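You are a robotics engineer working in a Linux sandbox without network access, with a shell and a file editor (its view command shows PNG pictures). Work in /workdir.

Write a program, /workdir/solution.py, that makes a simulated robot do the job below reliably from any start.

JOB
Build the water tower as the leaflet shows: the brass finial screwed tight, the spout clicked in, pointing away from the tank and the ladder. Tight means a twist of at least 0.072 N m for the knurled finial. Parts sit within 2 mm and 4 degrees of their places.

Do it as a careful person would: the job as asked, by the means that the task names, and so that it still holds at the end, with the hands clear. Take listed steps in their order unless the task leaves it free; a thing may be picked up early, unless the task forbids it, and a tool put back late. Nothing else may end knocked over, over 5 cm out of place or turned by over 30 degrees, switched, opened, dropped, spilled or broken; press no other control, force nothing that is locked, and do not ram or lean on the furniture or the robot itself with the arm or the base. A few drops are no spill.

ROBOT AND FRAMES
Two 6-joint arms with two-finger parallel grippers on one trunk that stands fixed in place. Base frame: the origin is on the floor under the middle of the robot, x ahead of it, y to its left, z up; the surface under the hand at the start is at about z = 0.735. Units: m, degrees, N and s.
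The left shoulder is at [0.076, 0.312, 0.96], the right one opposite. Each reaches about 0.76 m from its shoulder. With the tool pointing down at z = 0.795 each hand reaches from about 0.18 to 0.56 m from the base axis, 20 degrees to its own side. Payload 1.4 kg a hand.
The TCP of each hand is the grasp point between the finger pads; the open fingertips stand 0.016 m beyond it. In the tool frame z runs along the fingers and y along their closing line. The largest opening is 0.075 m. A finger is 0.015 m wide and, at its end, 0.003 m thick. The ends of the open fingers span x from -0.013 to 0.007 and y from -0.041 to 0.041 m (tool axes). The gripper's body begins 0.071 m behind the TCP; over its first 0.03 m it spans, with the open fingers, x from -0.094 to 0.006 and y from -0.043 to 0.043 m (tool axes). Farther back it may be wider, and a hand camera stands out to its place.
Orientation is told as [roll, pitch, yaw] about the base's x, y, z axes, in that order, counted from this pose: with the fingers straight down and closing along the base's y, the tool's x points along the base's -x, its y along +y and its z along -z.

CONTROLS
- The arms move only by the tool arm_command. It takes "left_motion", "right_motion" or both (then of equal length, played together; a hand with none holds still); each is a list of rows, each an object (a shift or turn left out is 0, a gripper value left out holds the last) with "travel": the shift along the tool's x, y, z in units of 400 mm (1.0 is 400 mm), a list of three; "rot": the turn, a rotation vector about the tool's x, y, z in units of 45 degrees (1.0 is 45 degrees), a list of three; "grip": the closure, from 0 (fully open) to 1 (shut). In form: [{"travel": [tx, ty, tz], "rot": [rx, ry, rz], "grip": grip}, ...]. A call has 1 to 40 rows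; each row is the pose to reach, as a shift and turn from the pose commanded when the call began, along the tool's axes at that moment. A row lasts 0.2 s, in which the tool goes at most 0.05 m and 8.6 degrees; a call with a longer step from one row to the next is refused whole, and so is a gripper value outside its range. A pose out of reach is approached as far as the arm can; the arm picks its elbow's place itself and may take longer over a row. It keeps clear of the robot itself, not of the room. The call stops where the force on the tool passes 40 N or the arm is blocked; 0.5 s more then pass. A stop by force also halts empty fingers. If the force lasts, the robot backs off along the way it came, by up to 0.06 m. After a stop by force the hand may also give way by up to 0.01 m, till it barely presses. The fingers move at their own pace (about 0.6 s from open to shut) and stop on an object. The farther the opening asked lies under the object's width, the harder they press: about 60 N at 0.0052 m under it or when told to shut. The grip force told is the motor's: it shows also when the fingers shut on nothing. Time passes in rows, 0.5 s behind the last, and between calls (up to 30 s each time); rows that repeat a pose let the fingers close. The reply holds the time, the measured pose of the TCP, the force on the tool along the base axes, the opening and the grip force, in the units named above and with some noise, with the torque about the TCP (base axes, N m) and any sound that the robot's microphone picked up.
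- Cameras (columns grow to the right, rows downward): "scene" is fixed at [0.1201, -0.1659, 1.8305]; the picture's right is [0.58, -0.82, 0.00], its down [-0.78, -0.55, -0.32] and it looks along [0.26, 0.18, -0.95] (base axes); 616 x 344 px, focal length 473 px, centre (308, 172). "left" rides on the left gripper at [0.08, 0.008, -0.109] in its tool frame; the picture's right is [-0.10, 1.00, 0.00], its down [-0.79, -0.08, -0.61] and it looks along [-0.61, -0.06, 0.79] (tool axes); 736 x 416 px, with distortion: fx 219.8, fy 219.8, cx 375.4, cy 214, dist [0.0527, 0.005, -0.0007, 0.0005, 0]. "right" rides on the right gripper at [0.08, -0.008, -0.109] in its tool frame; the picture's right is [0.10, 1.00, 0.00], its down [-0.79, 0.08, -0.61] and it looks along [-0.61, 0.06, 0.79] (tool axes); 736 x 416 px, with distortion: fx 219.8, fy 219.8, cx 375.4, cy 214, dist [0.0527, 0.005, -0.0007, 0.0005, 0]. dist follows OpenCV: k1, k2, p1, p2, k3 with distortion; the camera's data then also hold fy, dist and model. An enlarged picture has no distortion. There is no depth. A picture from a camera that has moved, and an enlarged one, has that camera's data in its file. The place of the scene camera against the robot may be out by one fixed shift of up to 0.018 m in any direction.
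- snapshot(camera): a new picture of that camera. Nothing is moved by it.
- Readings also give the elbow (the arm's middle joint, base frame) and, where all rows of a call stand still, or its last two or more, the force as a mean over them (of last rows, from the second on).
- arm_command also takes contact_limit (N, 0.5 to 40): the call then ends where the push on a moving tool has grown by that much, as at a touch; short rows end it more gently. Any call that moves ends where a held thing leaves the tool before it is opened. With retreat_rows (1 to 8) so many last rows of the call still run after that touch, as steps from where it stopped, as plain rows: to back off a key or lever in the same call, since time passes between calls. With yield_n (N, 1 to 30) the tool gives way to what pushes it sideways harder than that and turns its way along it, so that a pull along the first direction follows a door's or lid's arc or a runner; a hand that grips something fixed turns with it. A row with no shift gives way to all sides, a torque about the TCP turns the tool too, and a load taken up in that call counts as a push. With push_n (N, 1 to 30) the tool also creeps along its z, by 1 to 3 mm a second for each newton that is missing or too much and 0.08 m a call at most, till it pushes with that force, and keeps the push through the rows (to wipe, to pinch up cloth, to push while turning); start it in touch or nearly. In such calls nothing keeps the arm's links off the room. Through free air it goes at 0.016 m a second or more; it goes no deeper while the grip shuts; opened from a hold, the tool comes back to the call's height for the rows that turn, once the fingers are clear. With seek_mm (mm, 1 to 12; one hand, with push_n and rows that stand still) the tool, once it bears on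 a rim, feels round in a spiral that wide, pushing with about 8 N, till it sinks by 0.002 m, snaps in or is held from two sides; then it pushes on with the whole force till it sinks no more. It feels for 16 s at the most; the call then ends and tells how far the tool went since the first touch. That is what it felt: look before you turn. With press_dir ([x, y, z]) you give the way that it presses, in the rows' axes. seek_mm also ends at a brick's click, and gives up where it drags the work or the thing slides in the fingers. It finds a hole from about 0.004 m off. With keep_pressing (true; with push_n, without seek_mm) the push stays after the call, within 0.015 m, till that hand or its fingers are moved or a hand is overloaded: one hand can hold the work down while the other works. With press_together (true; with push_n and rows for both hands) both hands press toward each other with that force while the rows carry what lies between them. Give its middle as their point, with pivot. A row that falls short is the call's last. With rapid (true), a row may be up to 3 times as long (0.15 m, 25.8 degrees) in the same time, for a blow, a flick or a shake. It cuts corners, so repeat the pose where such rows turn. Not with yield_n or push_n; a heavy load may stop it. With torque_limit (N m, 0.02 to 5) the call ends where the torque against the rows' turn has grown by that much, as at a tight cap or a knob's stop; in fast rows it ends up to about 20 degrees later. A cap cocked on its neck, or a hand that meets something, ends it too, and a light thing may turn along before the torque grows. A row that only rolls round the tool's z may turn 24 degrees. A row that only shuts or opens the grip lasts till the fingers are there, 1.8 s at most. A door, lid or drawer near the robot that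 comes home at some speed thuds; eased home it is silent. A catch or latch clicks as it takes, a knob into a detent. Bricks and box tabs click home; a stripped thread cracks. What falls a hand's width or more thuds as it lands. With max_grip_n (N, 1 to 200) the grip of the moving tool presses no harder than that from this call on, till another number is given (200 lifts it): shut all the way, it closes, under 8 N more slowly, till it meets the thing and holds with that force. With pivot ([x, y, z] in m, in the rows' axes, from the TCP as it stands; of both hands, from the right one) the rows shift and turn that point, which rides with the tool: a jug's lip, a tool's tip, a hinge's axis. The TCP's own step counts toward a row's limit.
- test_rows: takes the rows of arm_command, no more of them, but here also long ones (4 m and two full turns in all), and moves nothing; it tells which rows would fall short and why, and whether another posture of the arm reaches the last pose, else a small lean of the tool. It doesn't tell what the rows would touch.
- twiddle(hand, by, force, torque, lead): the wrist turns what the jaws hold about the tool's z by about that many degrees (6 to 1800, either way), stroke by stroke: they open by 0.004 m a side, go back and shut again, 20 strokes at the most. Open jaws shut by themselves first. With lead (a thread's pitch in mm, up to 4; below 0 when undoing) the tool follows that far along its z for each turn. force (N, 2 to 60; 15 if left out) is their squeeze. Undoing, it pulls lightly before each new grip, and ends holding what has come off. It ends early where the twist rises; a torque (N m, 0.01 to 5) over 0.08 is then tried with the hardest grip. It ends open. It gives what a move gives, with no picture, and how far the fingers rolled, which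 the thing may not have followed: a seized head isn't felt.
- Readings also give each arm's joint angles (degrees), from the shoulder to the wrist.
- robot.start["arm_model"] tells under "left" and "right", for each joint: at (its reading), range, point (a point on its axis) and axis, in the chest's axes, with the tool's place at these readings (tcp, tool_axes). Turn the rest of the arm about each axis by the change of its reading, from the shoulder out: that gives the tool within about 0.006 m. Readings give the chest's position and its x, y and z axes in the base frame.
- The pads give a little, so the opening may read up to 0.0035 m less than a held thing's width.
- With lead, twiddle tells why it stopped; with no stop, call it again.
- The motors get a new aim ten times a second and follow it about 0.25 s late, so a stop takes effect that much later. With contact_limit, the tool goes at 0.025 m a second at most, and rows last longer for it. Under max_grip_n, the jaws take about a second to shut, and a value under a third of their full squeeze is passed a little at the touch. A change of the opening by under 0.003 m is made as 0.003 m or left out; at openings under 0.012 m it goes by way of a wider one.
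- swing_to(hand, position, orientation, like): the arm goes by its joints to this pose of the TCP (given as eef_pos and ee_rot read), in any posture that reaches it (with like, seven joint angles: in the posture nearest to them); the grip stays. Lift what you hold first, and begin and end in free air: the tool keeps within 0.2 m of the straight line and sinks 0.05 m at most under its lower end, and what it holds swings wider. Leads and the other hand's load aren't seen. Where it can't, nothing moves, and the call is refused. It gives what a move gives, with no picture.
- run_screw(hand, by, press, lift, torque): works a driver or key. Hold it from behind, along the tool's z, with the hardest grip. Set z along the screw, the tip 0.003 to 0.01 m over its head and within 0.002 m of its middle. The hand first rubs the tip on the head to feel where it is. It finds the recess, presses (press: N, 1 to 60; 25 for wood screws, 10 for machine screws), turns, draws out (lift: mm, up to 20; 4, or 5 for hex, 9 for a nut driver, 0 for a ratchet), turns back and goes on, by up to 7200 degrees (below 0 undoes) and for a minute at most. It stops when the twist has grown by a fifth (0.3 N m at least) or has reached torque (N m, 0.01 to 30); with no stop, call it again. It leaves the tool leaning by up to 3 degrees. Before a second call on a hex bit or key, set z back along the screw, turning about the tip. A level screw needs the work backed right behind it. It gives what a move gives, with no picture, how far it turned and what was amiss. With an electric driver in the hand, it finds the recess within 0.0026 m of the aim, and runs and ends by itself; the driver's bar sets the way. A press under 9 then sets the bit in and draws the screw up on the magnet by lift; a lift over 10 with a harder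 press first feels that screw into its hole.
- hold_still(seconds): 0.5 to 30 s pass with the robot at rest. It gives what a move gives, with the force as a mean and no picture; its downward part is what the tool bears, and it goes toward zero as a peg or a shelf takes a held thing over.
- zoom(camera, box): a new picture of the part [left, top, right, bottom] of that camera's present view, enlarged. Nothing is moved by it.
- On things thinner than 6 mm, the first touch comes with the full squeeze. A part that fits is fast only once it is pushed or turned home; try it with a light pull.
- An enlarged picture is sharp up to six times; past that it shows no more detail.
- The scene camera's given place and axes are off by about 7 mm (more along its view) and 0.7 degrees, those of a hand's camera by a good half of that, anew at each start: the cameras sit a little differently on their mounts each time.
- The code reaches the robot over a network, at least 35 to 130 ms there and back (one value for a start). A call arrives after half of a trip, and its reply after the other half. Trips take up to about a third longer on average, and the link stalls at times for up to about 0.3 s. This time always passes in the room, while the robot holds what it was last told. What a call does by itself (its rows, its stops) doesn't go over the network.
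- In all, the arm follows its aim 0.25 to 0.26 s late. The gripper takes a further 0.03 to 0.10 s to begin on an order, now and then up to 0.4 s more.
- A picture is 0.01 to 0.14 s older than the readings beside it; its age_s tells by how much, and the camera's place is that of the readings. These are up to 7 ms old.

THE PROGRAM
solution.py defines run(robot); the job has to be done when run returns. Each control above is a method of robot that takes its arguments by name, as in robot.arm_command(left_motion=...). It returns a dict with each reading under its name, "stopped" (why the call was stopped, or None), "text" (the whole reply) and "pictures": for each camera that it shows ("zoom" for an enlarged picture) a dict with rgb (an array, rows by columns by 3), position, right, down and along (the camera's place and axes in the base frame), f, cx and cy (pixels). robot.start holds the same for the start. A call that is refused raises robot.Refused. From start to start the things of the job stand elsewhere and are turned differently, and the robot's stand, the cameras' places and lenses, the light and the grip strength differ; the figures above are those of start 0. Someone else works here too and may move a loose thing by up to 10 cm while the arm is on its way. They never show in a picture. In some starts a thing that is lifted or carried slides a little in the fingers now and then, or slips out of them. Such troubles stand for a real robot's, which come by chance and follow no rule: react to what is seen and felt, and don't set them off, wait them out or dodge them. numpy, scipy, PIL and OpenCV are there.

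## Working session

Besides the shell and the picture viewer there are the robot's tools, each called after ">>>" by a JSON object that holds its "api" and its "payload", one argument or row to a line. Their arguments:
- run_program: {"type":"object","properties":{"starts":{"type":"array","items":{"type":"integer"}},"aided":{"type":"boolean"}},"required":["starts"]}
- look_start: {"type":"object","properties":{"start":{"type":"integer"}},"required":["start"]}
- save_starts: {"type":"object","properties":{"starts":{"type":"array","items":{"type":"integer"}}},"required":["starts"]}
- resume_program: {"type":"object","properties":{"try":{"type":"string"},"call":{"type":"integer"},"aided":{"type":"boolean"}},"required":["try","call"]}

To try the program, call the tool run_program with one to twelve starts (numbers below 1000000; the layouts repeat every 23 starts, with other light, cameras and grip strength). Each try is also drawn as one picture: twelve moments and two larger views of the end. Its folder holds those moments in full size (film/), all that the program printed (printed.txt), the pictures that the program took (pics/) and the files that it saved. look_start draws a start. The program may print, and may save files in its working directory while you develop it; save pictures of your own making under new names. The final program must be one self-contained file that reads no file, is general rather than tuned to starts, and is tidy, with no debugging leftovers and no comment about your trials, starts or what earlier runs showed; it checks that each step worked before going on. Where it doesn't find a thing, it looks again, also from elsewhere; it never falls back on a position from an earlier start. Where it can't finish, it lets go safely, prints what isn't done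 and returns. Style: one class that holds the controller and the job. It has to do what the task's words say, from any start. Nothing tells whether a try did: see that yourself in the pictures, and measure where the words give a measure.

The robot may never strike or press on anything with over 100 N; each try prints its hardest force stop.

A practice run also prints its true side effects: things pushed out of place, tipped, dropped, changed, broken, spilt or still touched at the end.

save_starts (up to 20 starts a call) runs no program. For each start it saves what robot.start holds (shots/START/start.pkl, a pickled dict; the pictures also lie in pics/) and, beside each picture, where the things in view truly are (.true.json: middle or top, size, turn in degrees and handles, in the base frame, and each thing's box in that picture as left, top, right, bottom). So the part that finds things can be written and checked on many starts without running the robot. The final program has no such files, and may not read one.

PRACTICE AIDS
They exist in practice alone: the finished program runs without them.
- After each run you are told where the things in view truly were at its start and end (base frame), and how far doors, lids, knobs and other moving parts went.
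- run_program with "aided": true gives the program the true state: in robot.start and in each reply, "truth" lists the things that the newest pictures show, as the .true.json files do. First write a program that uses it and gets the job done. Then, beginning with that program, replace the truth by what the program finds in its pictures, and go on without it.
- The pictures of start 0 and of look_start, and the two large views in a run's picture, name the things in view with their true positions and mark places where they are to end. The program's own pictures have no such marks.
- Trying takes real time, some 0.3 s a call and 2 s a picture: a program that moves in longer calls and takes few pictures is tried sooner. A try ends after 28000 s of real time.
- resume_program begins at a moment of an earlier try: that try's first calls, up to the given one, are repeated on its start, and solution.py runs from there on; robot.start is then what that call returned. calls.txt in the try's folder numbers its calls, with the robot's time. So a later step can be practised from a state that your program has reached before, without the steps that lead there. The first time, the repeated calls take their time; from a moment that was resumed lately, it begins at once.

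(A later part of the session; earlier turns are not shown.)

```bash
cd /workdir && cat src/f_plan.py src/h3_plan.py
```

```text
# ---------------------------------------------------------------- grasps and resting poses

def leaning(azimuth, tilt):
    """A tool pose whose fingers lean from straight down by 'tilt' toward 'azimuth', with the camera trailing."""
    return spin(EZ, azimuth) @ spin(EY, -tilt) @ pose(DOWN)


def bite(face, tool):
    """How far within the pads' outline the best covered of these points lies, in millimetres."""
    x, _, z = carry(inv(tool), face).T / MM
    return np.min([15.7 - z, 6.2 - x, 0.78 * (x + 7.4 + 0.805 * (15.7 - z))], axis=0).max()


def grasps(azimuths, width, face, heights, tilts, depths, penalty=0.0, limb=np.eye(4), least=3.0):
    """Tool poses in a part's frame, each with the part's width between the pads and a cost.

    The face gripped is given by its breadth, its lowest and its highest point, in millimetres, in the limb's frame.
    """
    grid = np.array(list(itertools.product(np.linspace(-0.5, 0.5, 5) * face[0], [0], np.linspace(*face[1:], 25)))) * MM
    out = []
    for azimuth, height, tilt, depth in itertools.product(azimuths, heights, tilts, depths):
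        tool = shift(z=height * MM) @ leaning(0, tilt) @ shift((0.3 * depth - 0.5) * MM, 0, (depth - 15.7) * MM)
        firmness = bite(grid, tool)
        cost = penalty + 8 * np.exp(-firmness / 1.8) + 0.012 * (height - heights[0]) + 0.003 * abs(tilt - 25)
        if firmness > least:
            out.append((limb @ spin(EZ, azimuth) @ tool, width * MM, cost + 0.02 * max(9 - depth, 0)))
    return out


def resting(body, turn):
    """The part, turned like this, resting on the plane z = 0 with its middle over the origin."""
    middle = carry(turn, body.middle)
    return shift(-middle[0], -middle[1], -carry(turn, body.corners)[:, 2].min()) @ turn


def kind(name, symmetry, choices, turns, paints):
    body = SHAPES[name]
    low, high = body.corners.min(0) / MM, body.corners.max(0) / MM
    tools, widths, costs = (np.array(column) for column in zip(*choices))
    return SimpleNamespace(name=name, body=body, skin=skin(body), box=block(*zip(low, high), "any", drawn=False),
                           symmetry=symmetry, twins=np.array([spin(EZ, 360 * k / symmetry) for k in range(symmetry)]),
                           grasps=tools, widths=widths, costs=costs, paints=paints,
                           rests=[resting(body, turn) for turn in turns])


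UPRIGHT, PRONE, SUPINE = np.eye(4), spin(EY, 90), spin(EY, -90)
PIPE = shift(0, 4 * MM, 18.6 * MM) @ spin(EX, -69.8)
ROUND = 24
STEEP, ASLANT, ANY_TILT = range(-30, 70, 10), range(-100, 100, 5), range(-140, 150, 10)
KINDS = {k.name: k for k in [
    kind("shaft", 4, grasps([0], 18, (18, 1, 62), (40, 50), ASLANT, (5, 12)), [UPRIGHT, PRONE], ["red"]),
    kind("leg", 4, grasps([0], 8.4, (8.4, 12, 62), (28, 36, 44, 52), ASLANT, (4, 9))
         + grasps([0], 8.4, (8.4, 12, 62), (28, 44), range(-140, 145, 5), (-1, 0, 1), 1.0), [UPRIGHT, spin(EY, 92.6)],
         ["brown", "grey"]),
    kind("deck", 1, grasps([90, -90], 58, (24, 0, 9), (5,), STEEP, (-1, 0, 1.5, 3, 7)), [UPRIGHT], ["tan", "yellow"]),
    kind("tank", ROUND, grasps([0], 54, (6, 0, 50), (25, 36), ASLANT[::2], (12,)), [UPRIGHT, PRONE], ["red"]),
    kind("roof", ROUND, grasps([0], 59, (6, 0, 8), (5,), STEEP, (-1.5, -0.7, 0, 1, 2, 3)), [UPRIGHT], ["green"]),
    kind("finial", ROUND, grasps([0], 15, (1, 1, 10), (5, 8), ANY_TILT, (1, 3, 5)), [UPRIGHT, PRONE], ["brass"]),
    kind("ladder", 2, grasps([90], 14, (3, 12, 92), (28, 40, 55), ASLANT[::2], (4, 9))
         + grasps([0], 3, (14, 12, 92), (28, 45, 65, 86), ASLANT[::2], (4, 9), 0.5)
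         + grasps([90], 14, (3, 12, 92), (22, 32), range(-140, 145, 5), (-2.5, -1.7, -1, 0, 1), 1.0, least=1.5),
         [UPRIGHT, spin(EX, 91.8)], ["white", "grey"]),
    kind("spout", 1, grasps([90, -90], 12, (12, 1, 24), (17,), range(-30, 90, 10), (2, 5))
         + grasps([0, 180], 3.9, (0, 24, 47), (37,), range(-130, 135, 5), (0.3, 1, 2, 3, 4.5), 0.5)
         + grasps([0, 180], 12, (12, 1, 14), (4, 7), range(-130, 135, 10), (2, 3, 4.5), 0.8)
         + grasps([0, 180], 5.2, (0, 8, 26), (15, 20), range(-130, 135, 5), (1, 2, 3, 4.5), 4.0, PIPE), [PRONE, SUPINE, UPRIGHT], ["black", "white"]),
]}


# ---------------------------------------------------------------- clearance

# Convex pieces of the hand in the tool's frame, each with the extra room that it should be given.
HAND_BODY = [(block((-94, 6), 90, (-98, -68), "any", drawn=False), 2 * MM),
             (block((-92, -70), 30, (-118, -98), "any", drawn=False), 3 * MM),
             (block((-76, -13), 62, (-205, -98), "any", drawn=False), 3 * MM),
             (block((-13, 85), 24, (-138, -126), "any", drawn=False), 2 * MM),
             (moved(block(25, 41, (-26, 0), "any", drawn=False), shift(0.08, 0, -0.109) @ spin(EY, -38)), 2 * MM)]
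HAND_SPACE = hull([(x, side * y, z) for xs, y, z in (((-22, 18), 52, 28), ((-106, 115), 74, -62), ((-106, 115), 60, -160),
                                                      ((-95, 10), 55, -250)) for x in xs for side in (-1, 1)], "any", drawn=False)
PEDESTAL = block((-300, 178), 900, (700, 870), "any", drawn=False)
LINK_RADIUS = 45 * MM


def hand_solid(width, load=(), sides=(-1, 1)):
    """The hand at this opening, with the pieces that it carries, as stacked planes and as corner points."""
    pieces = [(moved(p, shift(y=side * width / 2)), 0.0) for side in sides for p in FINGERS[side].pieces]
    pieces += HAND_BODY + [(p, 0.0) for p in load]
    return SimpleNamespace(planes=np.vstack([p.planes - (0, 0, 0, room) for p, room in pieces]),
                           starts=np.cumsum([0] + [len(p.planes) for p, _ in pieces[:-1]]),
                           corners=np.vstack([p.corners for p, _ in pieces]),
                           rooms=np.concatenate([np.full(len(p.corners), room) for p, room in pieces]))


def wall_clearance(solid, tools, walls):
    corners = solid.corners @ tools[:, :3, :3].transpose(0, 2, 1) + tools[:, None, :3, 3]
    return np.min([(depth_outside(planes, corners) - solid.rooms).min(1) for planes in walls], axis=0)


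def point_clearance(solid, tool, points):
    local = (points - tool[:3, 3]) @ tool[:3, :3]
    low, high = solid.corners.min(0) - 20 * MM, solid.corners.max(0) + 20 * MM
    local = local[((local > low) & (local < high)).all(1)]
    if not len(local):
        return 20 * MM
    return np.maximum.reduceat(solid.planes[:, :3] @ local.T + solid.planes[:, 3:], solid.starts).min()


def joint_room(links, q):
    """Degrees left to the nearest joint limit or to the stretched arm; negative out of reach."""
    upper, fore = np.diff(links.points[1:4], axis=0)
    bend = q[:, 2] - links.at[2] + signed_angle(upper, fore, links.axes[1])
    room = np.c_[q - links.limits[:, 0], links.limits[:, 1] - q, (bend - 12 * DEG) / 2].min(1) / DEG
    return np.nan_to_num(room, nan=-1.0)


def between(start, end, step, turn=4.0):
    """Poses on the straight way to 'end', at most 'step' metres and 'turn' degrees apart."""
    way = gap(start, end)
    count = int(np.ceil(max(np.linalg.norm(way[:3]) / step, np.linalg.norm(way[3:]) / (turn * DEG), 1)))
    return [nudge(start, way * (k + 1) / count) for k in range(count)]


def backed_off(tool, distance):
    """The tool drawn back along the fingers and upward."""
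    away = EZ - tool[:3, 2]
    return shift(*(distance * unit(away - tool[:3, 1] * (away @ tool[:3, 1])))) @ tool


def tipped(frame, toward, lean, offset, height):
    """The frame leaned by some degrees and shifted by some millimetres toward a side, and raised."""
    return nudge(frame, np.r_[(offset * toward + height * EZ) * MM, np.cross(EZ, toward) * lean * DEG])


def on_rod(frame):
    """Whether a part at this pose is threaded on the rod."""
    return np.linalg.norm(frame[:2, 3]) < 6 * MM and frame[2, 3] < (ROD_TOP + 1) * MM and frame[2, 2] > 0.9


BASE_SKIN, FITTINGS_SKIN, FINGERLESS = skin(BASE), skin(FITTINGS), hand_solid(0, sides=())
FINGERTIPS = np.vstack([np.linspace(tip[:, None], tip, 12).reshape(-1, 3) for tip in (f.pieces[0].corners for f in FINGERS.values())])
# The table beside the board holds other people's things.
CLUTTER = [block((-200, 600), (-1000, -520), (-9, 90), "any", drawn=False),
           block((130, 600), (430, 1000), (-9, 300), "any", drawn=False)]
JOINT_LEVERS = np.array([0.45, 0.45, 0.35, 0.22, 0.18, 0.12])
HOVER = 45 * MM
REGRASP_COST = 3.0


def resample(way, step):
    """Joint angles along a chain of straight joint moves, with the rough distance that the hand has gone."""
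    marks = np.r_[0, np.cumsum(np.linalg.norm(np.diff(way, axis=0) * JOINT_LEVERS, axis=1) + 1e-9)]
    along = np.linspace(0, marks[-1], int(marks[-1] / step) + 2)
    return np.stack([np.interp(along, marks, column) for column in way.T], 1), along


def opening_for(width):
    return min(max(width + 7 * MM, 13 * MM), 75 * MM)


def standoff(station):
    """How far beside and above a station's way in the free travel ends."""
    return 8 * MM if station.pose[2, 3] + station.rise > ROD_TOP * MM else 35 * MM


def settled(part_kind, frame):
    """The pose, spun about a lying round part's own axis so that its y axis is level."""
    if part_kind.symmetry != ROUND or frame[2, 2] > 0.7:
        return frame
    return frame @ spin(EZ, np.arctan2(frame[2, 1], frame[2, 0]) / DEG)


def least_spun(part_kind, frame, like):
    """Among the poses that look the same as 'frame', the one nearest to 'like'."""
    turn = frame[:3, :3].T @ like[:3, :3]
    spun = np.arctan2(turn[1, 0] - turn[0, 1], turn[0, 0] + turn[1, 1]) / DEG
    period = 360 / part_kind.symmetry
    return frame @ spin(EZ, spun if part_kind.symmetry == ROUND else period * round(spun / period))


def free_places(points, part_kind, rest, yaws):
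    """For each yaw and each patch of the board, the resting pose that is farthest from these points, and how far."""
    step, corner = 3 * MM, np.array([-0.165, -0.378])
    free = np.ones((106, 253), np.uint8)
    free[[0, -1]] = free[:, [0, -1]] = 0
    cells = np.clip(np.rint((points[:, :2] - corner) / step).astype(int), 0, np.subtract(free.shape, 1))
    free[cells[:, 0], cells[:, 1]] = 0
    distance = cv2.distanceTransform(free, cv2.DIST_L2, 5) * step
    for yaw in yaws:
        frame = spin(EZ, yaw) @ rest
        cells = np.rint(carry(frame, part_kind.skin)[:, :2] / step).astype(np.int32)
        half = np.abs(cells).max()
        footprint = np.zeros((2 * half + 1,) * 2, np.uint8)
        cv2.fillConvexPoly(footprint, cv2.convexHull(cells[:, ::-1] + half), 1)
        room = cv2.erode(distance, footprint)
        for i, j in itertools.product(range(0, 104, 26), range(0, 252, 28)):
            patch = room[i:i + 26, j:j + 28]
            if patch.max() > 9 * MM:
                cell = np.add(np.unravel_index(patch.argmax(), patch.shape), (i, j))
                yield shift(*(corner + step * cell)) @ frame, patch.max()


def grasp_nodes(stations, twins, tools, widths):
    """Every grasp at every station that keeps the hand off the board: station, grasp, tool pose and cost."""
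    local = (twins[:, None] @ tools).reshape(-1, 4, 4)
    grasp = np.tile(np.arange(len(tools)), len(twins))
    solids = {width: hand_solid(opening_for(width)) for width in set(widths)}
    usable, columns = {}, []
    for k, station in enumerate(stations):
        level = tuple(station.pose[2].round(5))
        if level not in usable:
            frames, height = station.pose @ local, np.zeros(len(local))
            floor = [np.array([[0, 0, 1, -ground(station.pose[:3, 3])]])]
            for width, solid in solids.items():
                height[widths[grasp] == width] = wall_clearance(solid, frames[widths[grasp] == width], floor)
            lean, belly = np.abs(frames[:, 2, 1]), wall_clearance(FINGERLESS, frames, floor)
            chosen = np.flatnonzero((height > 0.6 * MM) & (lean < 0.3) & (frames[:, 2, 2] < 0.2))
            usable[level] = chosen, (3 * lean[chosen] + 2 * np.exp(-height[chosen] / (1.2 * MM))
                                     + 2 * np.exp(-belly[chosen] / (4 * MM)))
        chosen, cost = usable[level]
        columns.append((np.full(len(chosen), k), grasp[chosen], station.pose @ local[chosen], cost + station.cost))
    return SimpleNamespace(**dict(zip(("place", "grasp", "tools", "cost"), map(np.concatenate, zip(*columns)))))


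def cheapest_chain(place, mode, cost, mode_costs, stations, held):
    """Nodes that alternately take and put the part, from station 1 (or the mode held) to station 0, and their cost."""
    left = np.r_[0.0, np.full(stations - 1, np.inf)]
    for _ in range(4 if stations > 2 else 1):
        put = cost + np.where(place == 1, np.inf, left[place])
        carried = np.full(len(mode_costs), np.inf)
        np.minimum.at(carried, mode, put)
        take = np.where(mode == held, np.inf, cost + (carried + mode_costs)[mode])
        np.minimum.at(left, place, take)
    total = left[1] if held < 0 else carried[held] + mode_costs[held]
    nodes, here, now = [], 1, held
    while np.isfinite(total) and here != 0:
        if now < 0:
            nodes.append(np.where(place == here, take, np.inf).argmin())
            now = mode[nodes[-1]]
        nodes.append(np.where(mode == now, put, np.inf).argmin())
        here, now = place[nodes[-1]], -1
    return nodes, total
    # ------------------------------------------------------------ planning grasps

    def stations(self, part, relays):
        """Where the part may be taken from or put: its seat first, then its present place, then free places."""
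        def station(frame, cost=0.0):
            mouths = [6 * MM] if holder_of(part.kind, frame) is not None else []
            return SimpleNamespace(pose=frame, rise=16 * MM, cost=cost, mouths=mouths, seat=False)
        rise = part.mouths[0] - part.seat[2, 3] + 9 * MM
        out = [SimpleNamespace(pose=self.seat_of(part), rise=rise, cost=0.0, mouths=part.mouths, seat=True), station(part.pose)]
        if not relays:
            return out
        points = self.obstacles(None, part)[0]
        for rest in part.kind.rests:
            upright = rest[2, 2] > 0.9
            if upright and part.kind.name == "spout":
                out += [station(shift(*np.multiply(SPOUT_HOLDER, MM)) @ spin(EZ, yaw)) for yaw in (0, 90, 180, 270)]
            elif upright or part.pose[2, 2] < 0.7 or part.kind.name == "spout":
                yaws = range(0, 360 // part.kind.symmetry, 15) if upright else range(0, 360, 30)
                out += [station(frame, 0.012 / free) for frame, free in free_places(points, part.kind, rest, yaws)]
        return out

    def seat_of(self, part):
        if part.kind.name == "spout":
            deck = self.named("deck")
            return deck.pose @ inv(deck.seat) @ part.seat
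        return part.seat

    def started(self, part):
        """Whether the part is already on the rod or in the mouth of its seat."""
        hand = self.holder(part)
        frame = self.held_pose(hand) if hand else part.pose
        error = gap(frame, least_spun(part.kind, self.seat_of(part), frame))
        return (on_rod(frame) if on_rod(part.seat) else np.linalg.norm(error[:2]) < 3 * MM
                and frame[2, 3] < part.mouths[0] + 1 * MM and np.linalg.norm(error[3:]) < 12 * DEG)

    def named(self, name):
        return next(part for part in self.parts if part.kind.name == name)

    def station_cost(self, hand, part, station, tool, width, obstacles, slack):
        """The cost of working at a station with this tool pose, by the room for hand and joints and the camera's view."""
        raised = shift(z=station.rise) @ tool
        free = [tool, backed_off(tool, 15 * MM), backed_off(tool, HOVER)]
        loaded = between(tool, raised, 22 * MM) + [backed_off(raised, standoff(station))]
        q = self.joints(hand, free + loaded)
        room = joint_room(hand.links, q).min()
        if room < 1 + 3 * slack:
            return np.inf
        # How close the fingers may come to the board and the table has been weighed with the grasp.
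        points, walls = obstacles[0], [w + (0, 0, 0, 6 * MM) for w in obstacles[1][:2]] + obstacles[1][2:]
        around = np.vstack([points, carry(station.pose, part.kind.skin)]), walls
        least, clear = (0.2 + slack) * MM, 1.0
        for gap_ in itertools.chain(self.clearances(hand, hand_solid(opening_for(width)), q[:3], around),
                                    self.clearances(hand, hand_solid(width), q[3:], (points, walls))):
            clear = min(clear, gap_)
            if clear < least:
                return np.inf
        things = [(p.kind.body, p.pose, 3 * MM) for p in self.loose_things(part) if not station.seat]
        unseen = max(hidden(around[0][len(points)::4], (t @ hand.mount)[:3, 3], things).mean() for t in free[::2])
        return 1.5 * np.exp(-room / 8) + 2 * np.exp(-clear / (1.5 * MM)) + 8 * max(unseen - 0.25, 0)

    def plan(self, part, relays=False):
        """The next place to take the part from or put it, on the cheapest chain of grasps to its seat, if any."""
        part_kind, hands = part.kind, list(self.hands.values())
        holder, started = self.holder(part), self.started(part)
        tools, widths, costs = part_kind.grasps, part_kind.widths, part_kind.costs
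        if holder:
            tools, widths, costs = np.vstack([tools, [inv(holder.hold)]]), np.r_[widths, holder.span], np.r_[costs, 0]
        stations, obstacles = self.stations(part, relays), self.obstacles(None, part)
        nodes = grasp_nodes(stations, part_kind.twins, tools, widths)
        count = len(nodes.grasp)
        place, grasp, frames = (np.concatenate([column] * 2) for column in (nodes.place, nodes.grasp, nodes.tools))
        mode = grasp + len(tools) * (np.arange(2 * count) >= count)
        room = np.concatenate([joint_room(hand.links, self.joints(hand, nodes.tools)) for hand in hands])
        cost = np.tile(nodes.cost, 2) + 1.5 * np.exp(-room / 8)
        held = len(tools) * (1 + hands.index(holder)) - 1 if holder else -1
        keep = (room > 1) & ~((place == 1) & bool(holder)) & ((grasp < len(part_kind.grasps)) | (mode == held))
        place, grasp, mode, frames, cost = (column[keep] for column in (place, grasp, mode, frames, cost))
        checked = np.zeros(len(cost), bool)
        while True:
            chain_, total = cheapest_chain(place, mode, cost, np.tile(costs, 2) + REGRASP_COST, len(stations), held)
            if not relays and not started and total > 2 * REGRASP_COST + 1:
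                return self.plan(part, relays=True)
            if not chain_:
                return None
            if checked[chain_].all():
                n = chain_[0]
                return hands[mode[n] // len(tools)], stations[place[n]], frames[n], widths[grasp[n]]
            for n in chain_:
                if not checked[n]:
                    checked[n] = True
                    cost[n] += self.station_cost(hands[mode[n] // len(tools)], part, stations[place[n]], frames[n],
                                                 widths[grasp[n]], obstacles, 0.0 if mode[n] == held else 1.0)
```

```bash
cd /workdir && cat src/g_find.py | sed -n 1,186p; ls runs | tail -12; cat > t49.py <<'E'
import re,glob,numpy as np
L={}
for d in sorted(glob.glob('runs/029_*')):
    for l in open(d+'/log.txt'):
        m=re.match(r'\[(\d+)\] (\w+) [lr] n\d+ lag \[(.*?)\]',l)
        if m and m[2]=='trim':
            v=np.array(m[3].split(),float); L.setdefault(d,[]).append(v)
for d,v in L.items():
    v=np.array(v); print(d,len(v),np.percentile(np.linalg.norm(v[:,:2],axis=1),[50,90,99,100]).round(1),np.percentile(v[:,2],[0,1,10,50,90,99,100]).round(1))
E
python3 t49.py
```

```text
# ---------------------------------------------------------------- finding things by colour and outline

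# Ranges of log(red / green), log(blue / green) and log(green), all relative to the blue board.
PAINTS = {"red": ((0.60, -0.70, -2.5), (1.50, -0.10, 0.3)), "brown": ((0.35, -0.70, -2.2), (0.80, -0.25, -0.4)),
          "tan": ((0.34, -0.80, -1.4), (0.62, -0.42, 0.5)), "yellow": ((0.20, -2.50, -1.0), (0.60, -0.70, 0.8)),
          "green": ((-0.12, -0.36, -1.5), (0.14, -0.10, -0.1)), "brass": ((0.15, -2.50, -1.8), (0.65, -0.52, 0.9)),
          "black": ((0.08, -0.26, -2.2), (0.32, 0.02, -0.45)), "grey": ((0.12, -0.40, -1.0), (0.34, -0.10, 0.5)),
          "white": ((0.10, -0.28, -0.5), (0.32, -0.05, 0.9))}


def bluish(colours):
    return np.abs(np.log(np.maximum(colours[..., 2], 1) / np.maximum(colours[..., 0], 1)) - 0.48) < 0.27


def locate_board(views, height):
    """Where the tower's rod stands in the robot's frame, from the blue in these pictures."""
    step = 6 * MM
    x, y = np.meshgrid(np.arange(0.0, 1.1, step), np.arange(-0.8, 0.8, step), indexing="ij")
    points = np.stack([x, y, 0 * x + height], -1)
    blue = np.zeros(x.shape, bool)
    for view in views:
        local = carry(inv(view.eye), points)
        pixels = project(view, local)
        blue |= (local[..., 2] > 0.05) & in_picture(view, pixels) & bluish(sample(view.image, pixels))
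    low, high = BOARD.corners.min(0), BOARD.corners.max(0)
    u, v = np.meshgrid(*(np.arange(low[k] - 8 * step, high[k] + 8 * step, step) for k in (0, 1)), indexing="ij")
    board = (u > low[0]) & (u < high[0]) & (v > low[1]) & (v < high[1])
    covered = ((np.abs(u) < 0.048) & (np.abs(v) < 0.075)) | ((u > 0.154) & (np.abs(v) < 0.211))
    template = np.where(board & ~covered, 1.0, -1.0).astype(np.float32)
    match = cv2.matchTemplate(blue.astype(np.float32), template, cv2.TM_CCORR)
    i, j = np.unravel_index(match.argmax(), match.shape)
    return np.array([x[i, j] - u[0, 0], y[i, j] - v[0, 0], height])


def board_tint(view, eye):
    """The board's colour in this picture, or None if too little of it shows."""
    points = np.mgrid[-0.15:0.15:0.012, -0.36:0.36:0.012, 0:1].reshape(3, -1).T
    local = carry(inv(eye), points)
    pixels = project(view, local)
    pixels = pixels[(local[:, 2] > 0.05) & in_picture(view, pixels)]
    colours = sample(view.image, pixels[None])[0] if len(pixels) else np.zeros((0, 3))
    colours = colours[bluish(colours)]
    return np.median(colours, axis=0) if len(colours) > 60 else None


def painted(view, tint, paints):
    logs = np.log(np.maximum(view.image, 3) / tint).astype(np.float32)
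    tones = np.dstack([logs[..., 0] - logs[..., 1], logs[..., 2] - logs[..., 1], logs[..., 1]])
    return np.any([cv2.inRange(tones, *PAINTS[paint]) > 0 for paint in paints], axis=0)


def on_plane(view, eye, pixels, height):
    """Where the pixels' rays meet a level plane; rays that miss it end far off."""
    rays = sight(view, pixels) @ eye[:3, :3].T
    reach = (height - eye[2, 3]) / np.minimum(rays[:, 2], -1e-6)
    return eye[:3, 3] + rays * np.where(reach > 0, np.minimum(reach, 9.0), 9.0)[:, None]


def ground(point):
    """Height of the base, the board or the table under this point."""
    if abs(point[0]) < 0.048 and abs(point[1]) < 0.075:
        return 14 * MM
    return 0.0 if point[0] > -0.168 and abs(point[1]) < 0.381 else -9 * MM


def unexplained(view, eye, mask, known, height):
    """The mask without the pixels that show known things or lie outside the work area."""
    out = np.zeros(mask.shape, bool)
    if len(rows):
        points = on_plane(view, eye, np.c_[columns, rows], height)
        keep = np.flatnonzero((np.abs(points[:, 0] - 0.04) < 0.225 + height) & (np.abs(points[:, 1]) < 0.45))
        keep = keep[~hidden(on_plane(view, eye, np.c_[columns, rows][keep], 0.0), eye[:3, 3], known)]
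        out[rows[keep], columns[keep]] = True
    return out


def evidence(view, eye, tint, paints, known, height, anywhere):
    """How much each pixel speaks for a thing in these paints that is not known yet, from -1 to 1.

    With 'anywhere', the thing may lie on the base, and all that covers the board's blue counts a little.
    """
    colour = painted(view, tint, paints)
    others = [(ROD, *thing[1:]) if thing[0] is BASE and anywhere and "green" not in paints else thing for thing in known]
    value = np.where(colour, 0.15, -1.0) + 0.85 * unexplained(view, eye, colour, others, height)
    if anywhere:
        columns, rows = np.meshgrid(*(np.arange(1.5, size, 4) for size in view.size))
        x, y, _ = on_plane(view, eye, np.c_[columns.ravel(), rows.ravel()], 0.0).T
        board = ((np.abs(x + 0.005) < 0.155) & (np.abs(y) < 0.375)).reshape(rows.shape).astype(np.uint8)
        logs = np.log(np.maximum(view.image, 3) / tint)
        covered = (cv2.resize(board, colour.shape[::-1]) > 0) & (logs[..., 0] - logs[..., 2] > 0.22)
        value[unexplained(view, eye, covered & (value < 0), known, 0.0)] = 0.7
    return value


def colour_spots(view, eye, tint, part_kind, known, anywhere):
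    """Places of patches in the part's main colour, each with how far its size is from the part's."""
    height = carry(part_kind.rests[0], part_kind.body.middle)[2]
    mask = evidence(view, eye, tint, part_kind.paints[:1], known, height, anywhere) > 0.5
    mask = cv2.morphologyEx(mask.astype(np.uint8), cv2.MORPH_OPEN, np.ones((3, 3), np.uint8))
    mask = cv2.morphologyEx(mask, cv2.MORPH_CLOSE, np.ones((5, 5), np.uint8))
    _, _, stats, centres = cv2.connectedComponentsWithStats(mask)
    spots = []
    for area, centre in zip(stats[1:, 4], centres[1:]):
        point = on_plane(view, eye, centre, height)[0]
        drawn = silhouette(view, eye, part_kind.body, shift(*point[:2]) @ part_kind.rests[0])
        ratio = area / max(drawn[0].sum(), 1)
        if 0.12 < ratio < 4:
            spots.append((point, abs(np.log(ratio / 0.8))))
    return spots


def silhouette(view, eye, body, frame, scale=1.0):
    """A mask of the thing as the camera sees it, and the pixel of the mask's corner."""
    local = inv(eye) @ frame
    outlines = [np.clip(project(view, carry(local, p.corners)), -2000, 2000) * scale for p in body.pieces]
    corner = np.floor(np.vstack(outlines).min(0))
    size = np.ceil(np.vstack(outlines).max(0) - corner).astype(int) + 1
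    mask = np.zeros(size[::-1], np.uint8)
    for points in outlines:
        cv2.fillConvexPoly(mask, cv2.convexHull(((points - corner) * 8).astype(np.int32)), 1, shift=3)
    return mask, corner


def likely_poses(view, eye, tint, part_kind, spot, known, anywhere, count=5):
    """Resting poses near the spot whose silhouettes best cover the part's colours."""
    body = part_kind.body
    size = np.ptp(body.corners, axis=0).max() * view.f[0] / np.linalg.norm(spot - eye[:3, 3])
    scale, pad = min(1.0, 70 / size), 120
    value = evidence(view, eye, tint, part_kind.paints, known, spot[2], anywhere)
    value = np.pad(cv2.resize(value.astype(np.float32), None, fx=scale, fy=scale, interpolation=cv2.INTER_AREA), pad,
                   constant_values=-0.3)
    reach, found = int(0.6 * size * scale) + 4, []
    for rest in part_kind.rests:
        period = 360 // part_kind.symmetry if rest[2, 2] > 0.9 else 360
        for yaw in range(0, period, 15):
            frame = shift(spot[0], spot[1], ground(spot)) @ spin(EZ, yaw) @ rest
            mask, corner = silhouette(view, eye, body, frame, scale)
            left, top = np.maximum(corner.astype(int) + pad - reach, 0)
            window = value[top:top + mask.shape[0] + 2 * reach, left:left + mask.shape[1] + 2 * reach]
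            if window.shape[0] < mask.shape[0] or window.shape[1] < mask.shape[1]:
                continue
            _, best, _, at = cv2.minMaxLoc(cv2.matchTemplate(window, mask.astype(np.float32), cv2.TM_CCORR))
            middle = carry(frame, body.middle)
            pixel = project(view, carry(inv(eye), middle)) + (np.add(at, (left, top)) - pad - corner) / scale
            moved_to = on_plane(view, eye, pixel, middle[2])[0]
            found.append((best, shift(*(moved_to - middle)) @ frame, 0.5 + 0.5 * best / mask.sum()))
    found.sort(key=lambda row: -row[0])
    return [frame for best, frame, share in found[:count] if best > 0.7 * found[0][0] and share > 0.55]


def sunk(part_kind, frame):
    """Whether the part would reach into the base, the board, the table or other people's things at this pose."""
    solids = [BASE.pieces[0].planes, BOARD.pieces[0].planes, TABLE] + [solid.planes for solid in CLUTTER]
    return min(depth_outside(planes, carry(frame, part_kind.skin)).min() for planes in solids) < -3.5 * MM


def holder_of(part_kind, frame):
    """The exact pose in one of the part's holders that this pose comes close to, if any."""
    for centre, name in HOLDERS:
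        held = least_spun(part_kind, shift(*np.multiply(centre, MM)), frame)
        if name == part_kind.name and np.linalg.norm(gap(frame, held) * (1, 1, 1, 0.05, 0.05, 0)) < 5 * MM:
            return held @ spin(EZ, 90 * round(heading((inv(held) @ frame)[:2, 0]) / 90))
    return None


def at_rest(part_kind, frame):
    """The pose that a part seen about here must have, standing in a holder or on a level face, and the doubt about it."""
    held = holder_of(part_kind, frame)
    if held is not None:
        return held, spread(0.6, (0.7, 0.7, 2.5))
    ups = [(rest @ twin)[2, :3] for rest in part_kind.rests for twin in part_kind.twins]
    up = frame[:3, :3] @ max(ups, key=lambda direction: direction @ frame[2, :3])
    middle = pose(None, carry(frame, part_kind.body.middle))
    level = middle @ pose(rot(np.cross(up, EZ))) @ inv(middle) @ frame
    height = carry(level, part_kind.body.corners)[:, 2].min() - ground(middle[:3, 3])
    if angle(up, EZ) > 5 or abs(height) > 4 * MM:
        return frame, spread(2, 3)
    return shift(z=-height) @ level, spread((2.5, 2.5, 0.6), (0.7, 0.7, 4))


def fit_part(views, part_kind, frame, cov, blockers, tries=10):
    """The fit of one part near this pose, with the pose that it gives."""
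    found = fit(views, [(part_kind.body, frame)], carry(frame, part_kind.body.middle), cov, blockers, 320, tries)
    found.pose = found.motion @ frame
    return found
027_start11
028_start22
029_start24
029_start27
029_start29
029_start30
029_start33
029_start36
029_start37
029_start38
029_start40
029_start41
runs/029_start24 339 [1.1 2.1 8.4 9.2] [-3.2 -2.8 -1.8  0.   1.9  8.7  9. ]
runs/029_start27 176 [ 1.3  2.5 22.7 24.9] [-3.1 -2.7 -1.3  0.3  2.2 16.  20.6]
runs/029_start29 184 [1.1 1.9 5.4 7. ] [-4.5 -3.8 -2.3  0.1  1.3  2.   3. ]
runs/029_start30 144 [1.1 1.9 2.7 3. ] [-2.2 -2.2 -1.4  0.4  1.5  2.9  3.9]
runs/029_start33 248 [0.9 1.7 2.4 3.4] [-4.1 -3.7 -1.9 -0.3  1.4  3.   3.9]
runs/029_start36 270 [1.2 2.2 5.5 6.7] [-3.4 -3.1 -2.1 -0.4  1.5  4.4  5.6]
runs/029_start37 188 [1.1 1.9 3.6 4.8] [-2.7 -2.7 -1.8  0.   1.5  2.9  3.2]
runs/029_start38 243 [1.1 2.6 5.1 5.7] [-3.2 -2.9 -2.2 -0.2  1.5  4.6  5.4]
runs/029_start40 307 [1.  1.8 2.7 3.1] [-5.1 -4.2 -2.6 -0.5  1.7  3.3  4.2]
runs/029_start41 179 [1.1 1.9 2.8 3.4] [-3.1 -2.8 -2.  -0.1  1.3  2.2  2.6]
```

```bash
cd /workdir && awk -F'[][]' '$2>=545 && $2<=640' runs/029_start40/log.txt | cut -c1-190 | grep -v "fit register\|fit check" | head -90
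```

```text
[545] trim r n1 lag [ 0.8 -0.2 -0.5 -0.4 -0.1 -0.3] F [ 0.1 -0.4  2.6] w13.1 part (0.2,0.2,157.7;t0.1,y-90.1)
[546] trim r n1 lag [ 1.7 -0.3 -0.9 -0.2  0.1 -0.2] F [1.2 0.  0.2] w13.1 part (0.9,-0.0,157.9;t0.2,y-89.9)
[547] trim r n1 lag [ 0.6  0.1 -2.8 -0.1  0.4 -0.1] F [ 4.4 -0.9 -0.8] w13.1 part (-0.7,0.5,156.5;t0.4,y-89.8)
[549]   fit measure 0.83/104 [ 0.   0.  -0.4 -0.9 -0.   0. ] sd [0.  0.2 0.1 0.4 0.  0. ]
[550] trim r n2 lag [ 0.4 -0.4 -1.6  0.1  0.4 -0.3] F [ 3.9 -1.  -2.6] w13.1 part (-0.2,-0.4,159.5;t0.2,y-90.0)
[551] trim r n1 lag [ 0.4 -0.5 -1.1  0.2  0.5 -0.3] F [-1.9  1.2 -0.6] w13.1 part (0.0,-0.2,159.5;t0.2,y-89.9)
[552] trim r n1 lag [ 0.7 -0.8  0.8  0.3 -0.1 -0. ] F [ 0.1 -0.4  0.8] w13.1 part (0.4,-0.4,161.0;t0.6,y-89.5)
[553] trim r n1 lag [ 0.7 -1.   1.7  0.2 -0.2  0.2] F [-5.1  0.8  0.4] w13.1 part (0.2,-0.3,160.5;t0.3,y-89.5)
[555]   fit measure 0.83/101 [ 0.  -0.  -0.  -0.6 -0.  -0. ] sd [0.  0.3 0.1 0.4 0.  0. ]
[556] trim r n1 lag [-0.1 -0.3  1.4  0.5 -0.1  0.2] F [-3.5 -0.4  0.7] w13.1 part (-0.7,0.8,158.8;t0.3,y-89.4)
[557] trim r n1 lag [ 0.3 -0.3  0.1  0.3  0.  -0.2] F [ 0.4 -0.3  1.1] w13.1 part (0.2,0.1,157.2;t0.2,y-89.7)
[558] trim r n1 lag [ 0.3 -0.2 -0.8  0.2  0.2 -0.4] F [-0.2 -0.8  0.6] w13.1 part (0.1,0.1,157.1;t0.2,y-89.7)
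[559] trim r n1 lag [ 0.7 -0.2 -0.2  0.   0.3 -0.2] F [-4.2  1.3  0.5] w13.1 part (0.4,0.1,158.7;t0.4,y-89.3)
[560] lower r n6 lag [0.2 1.2 3.9 0.7 0.2 0. ] F [ 1.8 -0.4  2.8] w13.1 part (-0.0,1.6,154.6;t0.4,y-89.1)
[562]   fit measure 0.79/104 [ 0.  -0.1  0.  -0.8 -0.   0. ] sd [0.  0.2 0.1 0.4 0.  0. ]
[563] lower r n6 lag [ 0.6  1.  -1.4  0.6  0.4 -0. ] F [ 0.8 -0.8 -2.2] w13.1 part (1.0,-0.0,158.4;t0.3,y-89.3)
[565]   fit measure 0.82/103 [ 0.1  0.1 -0.4 -1.1 -0.   0. ] sd [0.  0.2 0.1 0.4 0.  0. ]
[566] trim r n1 lag [ 1.   1.9 -1.1  0.4  0.3  0.1] F [ 5.2 -0.4 -0.4] w13.1 part (0.5,1.0,158.7;t0.1,y-89.1)
[567] trim r n1 lag [ 0.6  1.  -1.4  0.3  0.5  0. ] F [ 4.5 -0.2 -1. ] w13.1 part (-0.3,-0.6,158.4;t0.2,y-89.2)
[568] trim r n1 lag [ 0.6  1.1 -1.4  0.2  0.5 -0. ] F [-2.2 -0.1 -1.7] w13.1 part (-0.0,-0.2,158.5;t0.2,y-89.2)
[569] lower r n7 lag [-0.5  1.3  3.2  0.3  0.1  0.1] F [ 0.9 -1.3  2.5] w13.1 part (-1.1,0.0,153.9;t0.4,y-89.1)
[571]   fit measure 0.83/104 [ 0.  -0.2  0.1 -0.9 -0.  -0. ] sd [0.  0.2 0.1 0.4 0.  0. ]
[572] lower r n6 lag [ 1.5  0.3 -2.1  0.3  0.3 -0. ] F [-1.1  0.2 -1.4] w13.1 part (0.9,-0.7,157.6;t0.4,y-89.3)
[574]   fit measure 0.82/103 [ 0.1 -0.1  0.  -0.9 -0.  -0. ] sd [0.  0.3 0.1 0.4 0.  0. ]
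[575] trim r n1 lag [ 1.3 -0.1 -0.2  0.4  0.1  0. ] F [-3.9  0.5 -0.5] w13.1 part (0.5,-0.8,160.4;t0.2,y-89.6)
[576] trim r n1 lag [ 1.2 -0.6  0.8  0.4 -0.   0. ] F [-1.4 -1.1  0.3] w13.1 part (0.5,-0.9,160.3;t0.2,y-89.6)
[577] trim r n1 lag [ 1.3 -0.5  0.4  0.5 -0.   0.1] F [-4.8 -0.4 -0.3] w13.1 part (0.8,-0.3,159.0;t0.2,y-89.5)
[579]   fit measure 0.81/102 [ 0.1 -0.1 -0.  -1.  -0.  -0. ] sd [0.  0.3 0.1 0.4 0.  0. ]
[580] trim r n1 lag [ 0.8 -0.2 -1.1  0.6 -0.1  0.2] F [ 2.9 -0.9 -0.3] w13.1 part (0.3,0.0,157.2;t0.1,y-89.5)
[581] trim r n1 lag [ 0.2 -0.  -2.1  0.6 -0.1  0.1] F [-1.  -0.8 -0.8] w13.1 part (-0.0,0.0,157.2;t0.1,y-89.6)
[582] trim r n1 lag [ 0.5  0.4 -1.8  0.7 -0.3  0.2] F [-1.1  0.2 -1.2] w13.1 part (0.7,0.3,158.4;t0.2,y-89.5)
[583] trim r n1 lag [ 0.1  0.7 -1.1  0.5  0.2 -0.1] F [-4.1 -0.8 -1.3] w13.1 part (0.3,0.2,159.1;t0.4,y-89.8)
[584] lower r n7 lag [ 0.1  1.3  4.6  1.  -0.1  0.1] F [ 1.5 -0.6  3.3] w13.1 part (0.4,1.0,155.4;t0.3,y-89.6)
[586]   fit measure 0.82/104 [ 0.  -0.1 -0.  -1.  -0.  -0. ] sd [0.  0.3 0.1 0.4 0.  0. ]
[587] lower r n6 lag [ 1.   1.5 -0.3  0.7  0.2 -0. ] F [ 5.5 -0.2 -2.5] w13.1 part (1.3,0.8,159.4;t0.3,y-89.9)
[589]   fit measure 0.80/103 [ 0.   0.1 -0.5 -1.3 -0.   0. ] sd [0.  0.2 0.1 0.4 0.  0. ]
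[590] trim r n1 lag [-0.2  1.2 -2.4  0.5  0.7 -0.1] F [ 5.4 -0.1 -1.4] w13.1 part (-0.9,-0.0,156.5;t0.6,y-89.7)
[591] trim r n1 lag [-0.8  1.4 -1.8  0.4  0.9 -0.1] F [ 3.3 -0.3 -2.1] w13.1 part (-0.7,0.3,158.6;t0.4,y-89.6)
[592] trim r n1 lag [ 0.1  0.6 -1.1  0.3  0.8 -0.1] F [-2.4  0.4 -0.9] w13.1 part (0.8,-0.5,159.4;t0.2,y-89.6)
[593] trim r n1 lag [ 0.6  0.7 -0.5  0.2  0.7 -0.1] F [-1.1 -0.2  0.3] w13.1 part (1.1,-0.0,159.5;t0.2,y-89.7)
[594] lower r n7 lag [ 0.5  0.7  3.3  0.6  0.4 -0. ] F [-4.6 -0.1  2.6] w13.1 part (1.1,0.1,154.1;t0.4,y-89.6)
[596]   fit measure 0.83/103 [ 0.  -0.1 -0.  -1.2 -0.  -0. ] sd [0.  0.2 0.1 0.4 0.  0. ]
[597] lower r n5 lag [ 0.8  0.8 -1.3  0.6  0.4  0.1] F [ 1.9  0.4 -2.1] w13.1 part (1.1,1.4,158.5;t0.6,y-89.5)
[599]   fit measure 0.81/103 [-0.  -0.2  0.2 -1.1 -0.  -0. ] sd [0.  0.3 0.1 0.4 0.  0. ]
[600] trim r n1 lag [ 0.7  0.9 -1.4  0.5  0.6  0. ] F [-1.8  0.3 -1.5] w13.1 part (-0.4,-0.4,158.5;t0.2,y-89.5)
[601] lower r n7 lag [0.5 1.2 4.5 0.8 0.5 0.2] F [ 0.7 -0.5  3. ] w13.1 part (-0.4,-0.0,155.3;t0.2,y-89.4)
[603]   fit measure 0.78/103 [ 0.  -0.1 -0.1 -1.2 -0.  -0. ] sd [0.  0.3 0.1 0.4 0.  0. ]
[604] lower r n6 lag [ 0.5  0.8 -1.1  0.7  0.5  0.1] F [ 3.6  0.2 -1.1] w13.1 part (-0.4,0.5,158.7;t0.0,y-89.4)
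[606]   fit measure 0.78/102 [-0.  -0.  -0.2 -1.2 -0.   0. ] sd [0.  0.3 0.1 0.4 0.  0. ]
[607] trim r n1 lag [ 0.1  1.  -0.6  0.6  0.5  0.2] F [ 2.5 -0.2 -2. ] w13.1 part (-0.6,1.0,159.1;t0.1,y-89.4)
[608] lower r n6 lag [-0.2  0.8  3.9  1.  -0.2  0.2] F [3.  0.8 2.5] w13.1 part (-0.7,0.9,154.7;t0.7,y-89.5)
[610]   fit measure 0.81/102 [ 0.  -0.2  0.2 -1.2 -0.  -0. ] sd [0.  0.3 0.1 0.4 0.  0. ]
[611] lower r n6 lag [ 1.2  0.7 -0.9  0.7  0.2  0.2] F [ 1.2 -0.2 -2.2] w13.1 part (1.2,0.5,158.9;t0.4,y-89.4)
[613]   fit measure 0.81/102 [ 0.   0.  -0.3 -1.2 -0.  -0. ] sd [0.  0.3 0.1 0.4 0.  0. ]
[614] trim r n1 lag [ 0.9  0.8 -1.3  0.5  0.5  0.1] F [-1.8 -0.3 -1.2] w13.1 part (-0.5,0.1,158.2;t0.3,y-89.4)
[615] lower r n6 lag [0.6 0.7 3.5 0.7 0.3 0.1] F [0.2 0.1 2.8] w13.1 part (-0.7,0.1,154.3;t0.1,y-89.4)
[617]   fit measure 0.81/104 [ 0.  -0.2  0.1 -1.2 -0.  -0. ] sd [0.  0.3 0.1 0.4 0.  0. ]
[618] lower r n6 lag [ 1.3  0.4 -0.1  0.6  0.5  0.1] F [-0.3 -0.2 -1.9] w13.1 part (0.0,-0.4,159.7;t0.2,y-89.4)
[620]   fit measure 0.83/103 [ 0.   0.1 -0.4 -1.3 -0.   0. ] sd [0.  0.3 0.1 0.4 0.  0. ]
[621] lower r n6 lag [0.9 0.4 3.5 0.6 0.3 0.1] F [-0.2  0.3  2.9] w13.1 part (-0.5,0.0,154.3;t0.2,y-89.2)
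[623]   fit measure 0.84/103 [-0.  -0.3  0.3 -1.2 -0.  -0. ] sd [0.  0.2 0.1 0.4 0.  0. ]
[623] SETBACK finial the finial does not go onto the rod ['advance', 'put', 'set_down', 'enter', 'start_thread']
[624] recover r n2 lag [ 1.3  0.2  0.8  0.2  0.1 -0.1] F [-1.6  0.2 -0.4] w13.1 part (1.0,0.2,159.4;t0.0,y-89.5)
[624] PLAN finial right put az-90/t-61 (0.0,0.0,149.0;t0.0,y0.0) w15 0.1s
[625] travel l n27 lag [ 1.7 -0.4 -1.8 -0.5 -0.2 -0.6] F [2.6 2.  2.3] w74.6 tcp [-264.8  542.   259. ]
[626] travel r n10 lag [-0.7  1.1  0.1 -0.1 -0.3 -0.4] F [-6.   0.7  0.4] w13.1 part (-0.5,-3.1,171.5;t0.3,y-90.4)
[628]   fit look 0.71/596 [ 0.7  3.2  1.8 -0.5  0.1 -0. ] sd [0.2 0.2 0.3 0.  0.  0. ]
[629] travel l n25 lag [1.2 1.2 0.1 0.1 0.2 0.6] F [-4.7  1.5 -2.2] w74.6 tcp [-34.7 130.7 269.6]
[630]   fit look 0.70/429 [-0.7 -1.8 -1.7 -0.   0.1  0.1] sd [0.6 0.6 0.6 0.1 0.1 0.1]
[632] set_down r n2 lag [ 0.6  1.   0.7  0.4 -0.  -0. ] F [ 3.  -1.7  0.4] w13.1 part (0.7,1.1,165.4;t0.4,y-90.1)
[633] lower r n4 lag [ 1.   0.1  1.9  0.3  0.2 -0.1] F [ 0.9 -1.   1.2] w13.1 part (1.1,0.2,161.6;t0.4,y-90.1)
[635]   fit measure 0.81/102 [-0.1 -0.1 -0.  -1.1  0.   0. ] sd [0.1 0.2 0.1 0.4 0.  0. ]
[636] trim r n2 lag [ 0.8  1.   2.   0.6  0.3 -0.1] F [ 0.2 -1.4  1.5] w13.1 part (-0.1,1.0,159.1;t0.3,y-90.2)
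[637] trim r n1 lag [ 0.9  0.9  1.6  0.6  0.3 -0.1] F [-3.5  1.1  1. ] w13.1 part (0.1,0.2,158.4;t0.1,y-90.2)
[639]   fit measure 0.78/101 [-0.  -0.1 -0.1 -1.   0.   0. ] sd [0.1 0.2 0.1 0.4 0.  0. ]
[640] lower r n5 lag [ 1.1  1.6  4.2  1.2 -0.1  0.2] F [-4.5  0.4  3.4] w13.1 part (0.6,1.2,155.0;t0.8,y-90.1)
```

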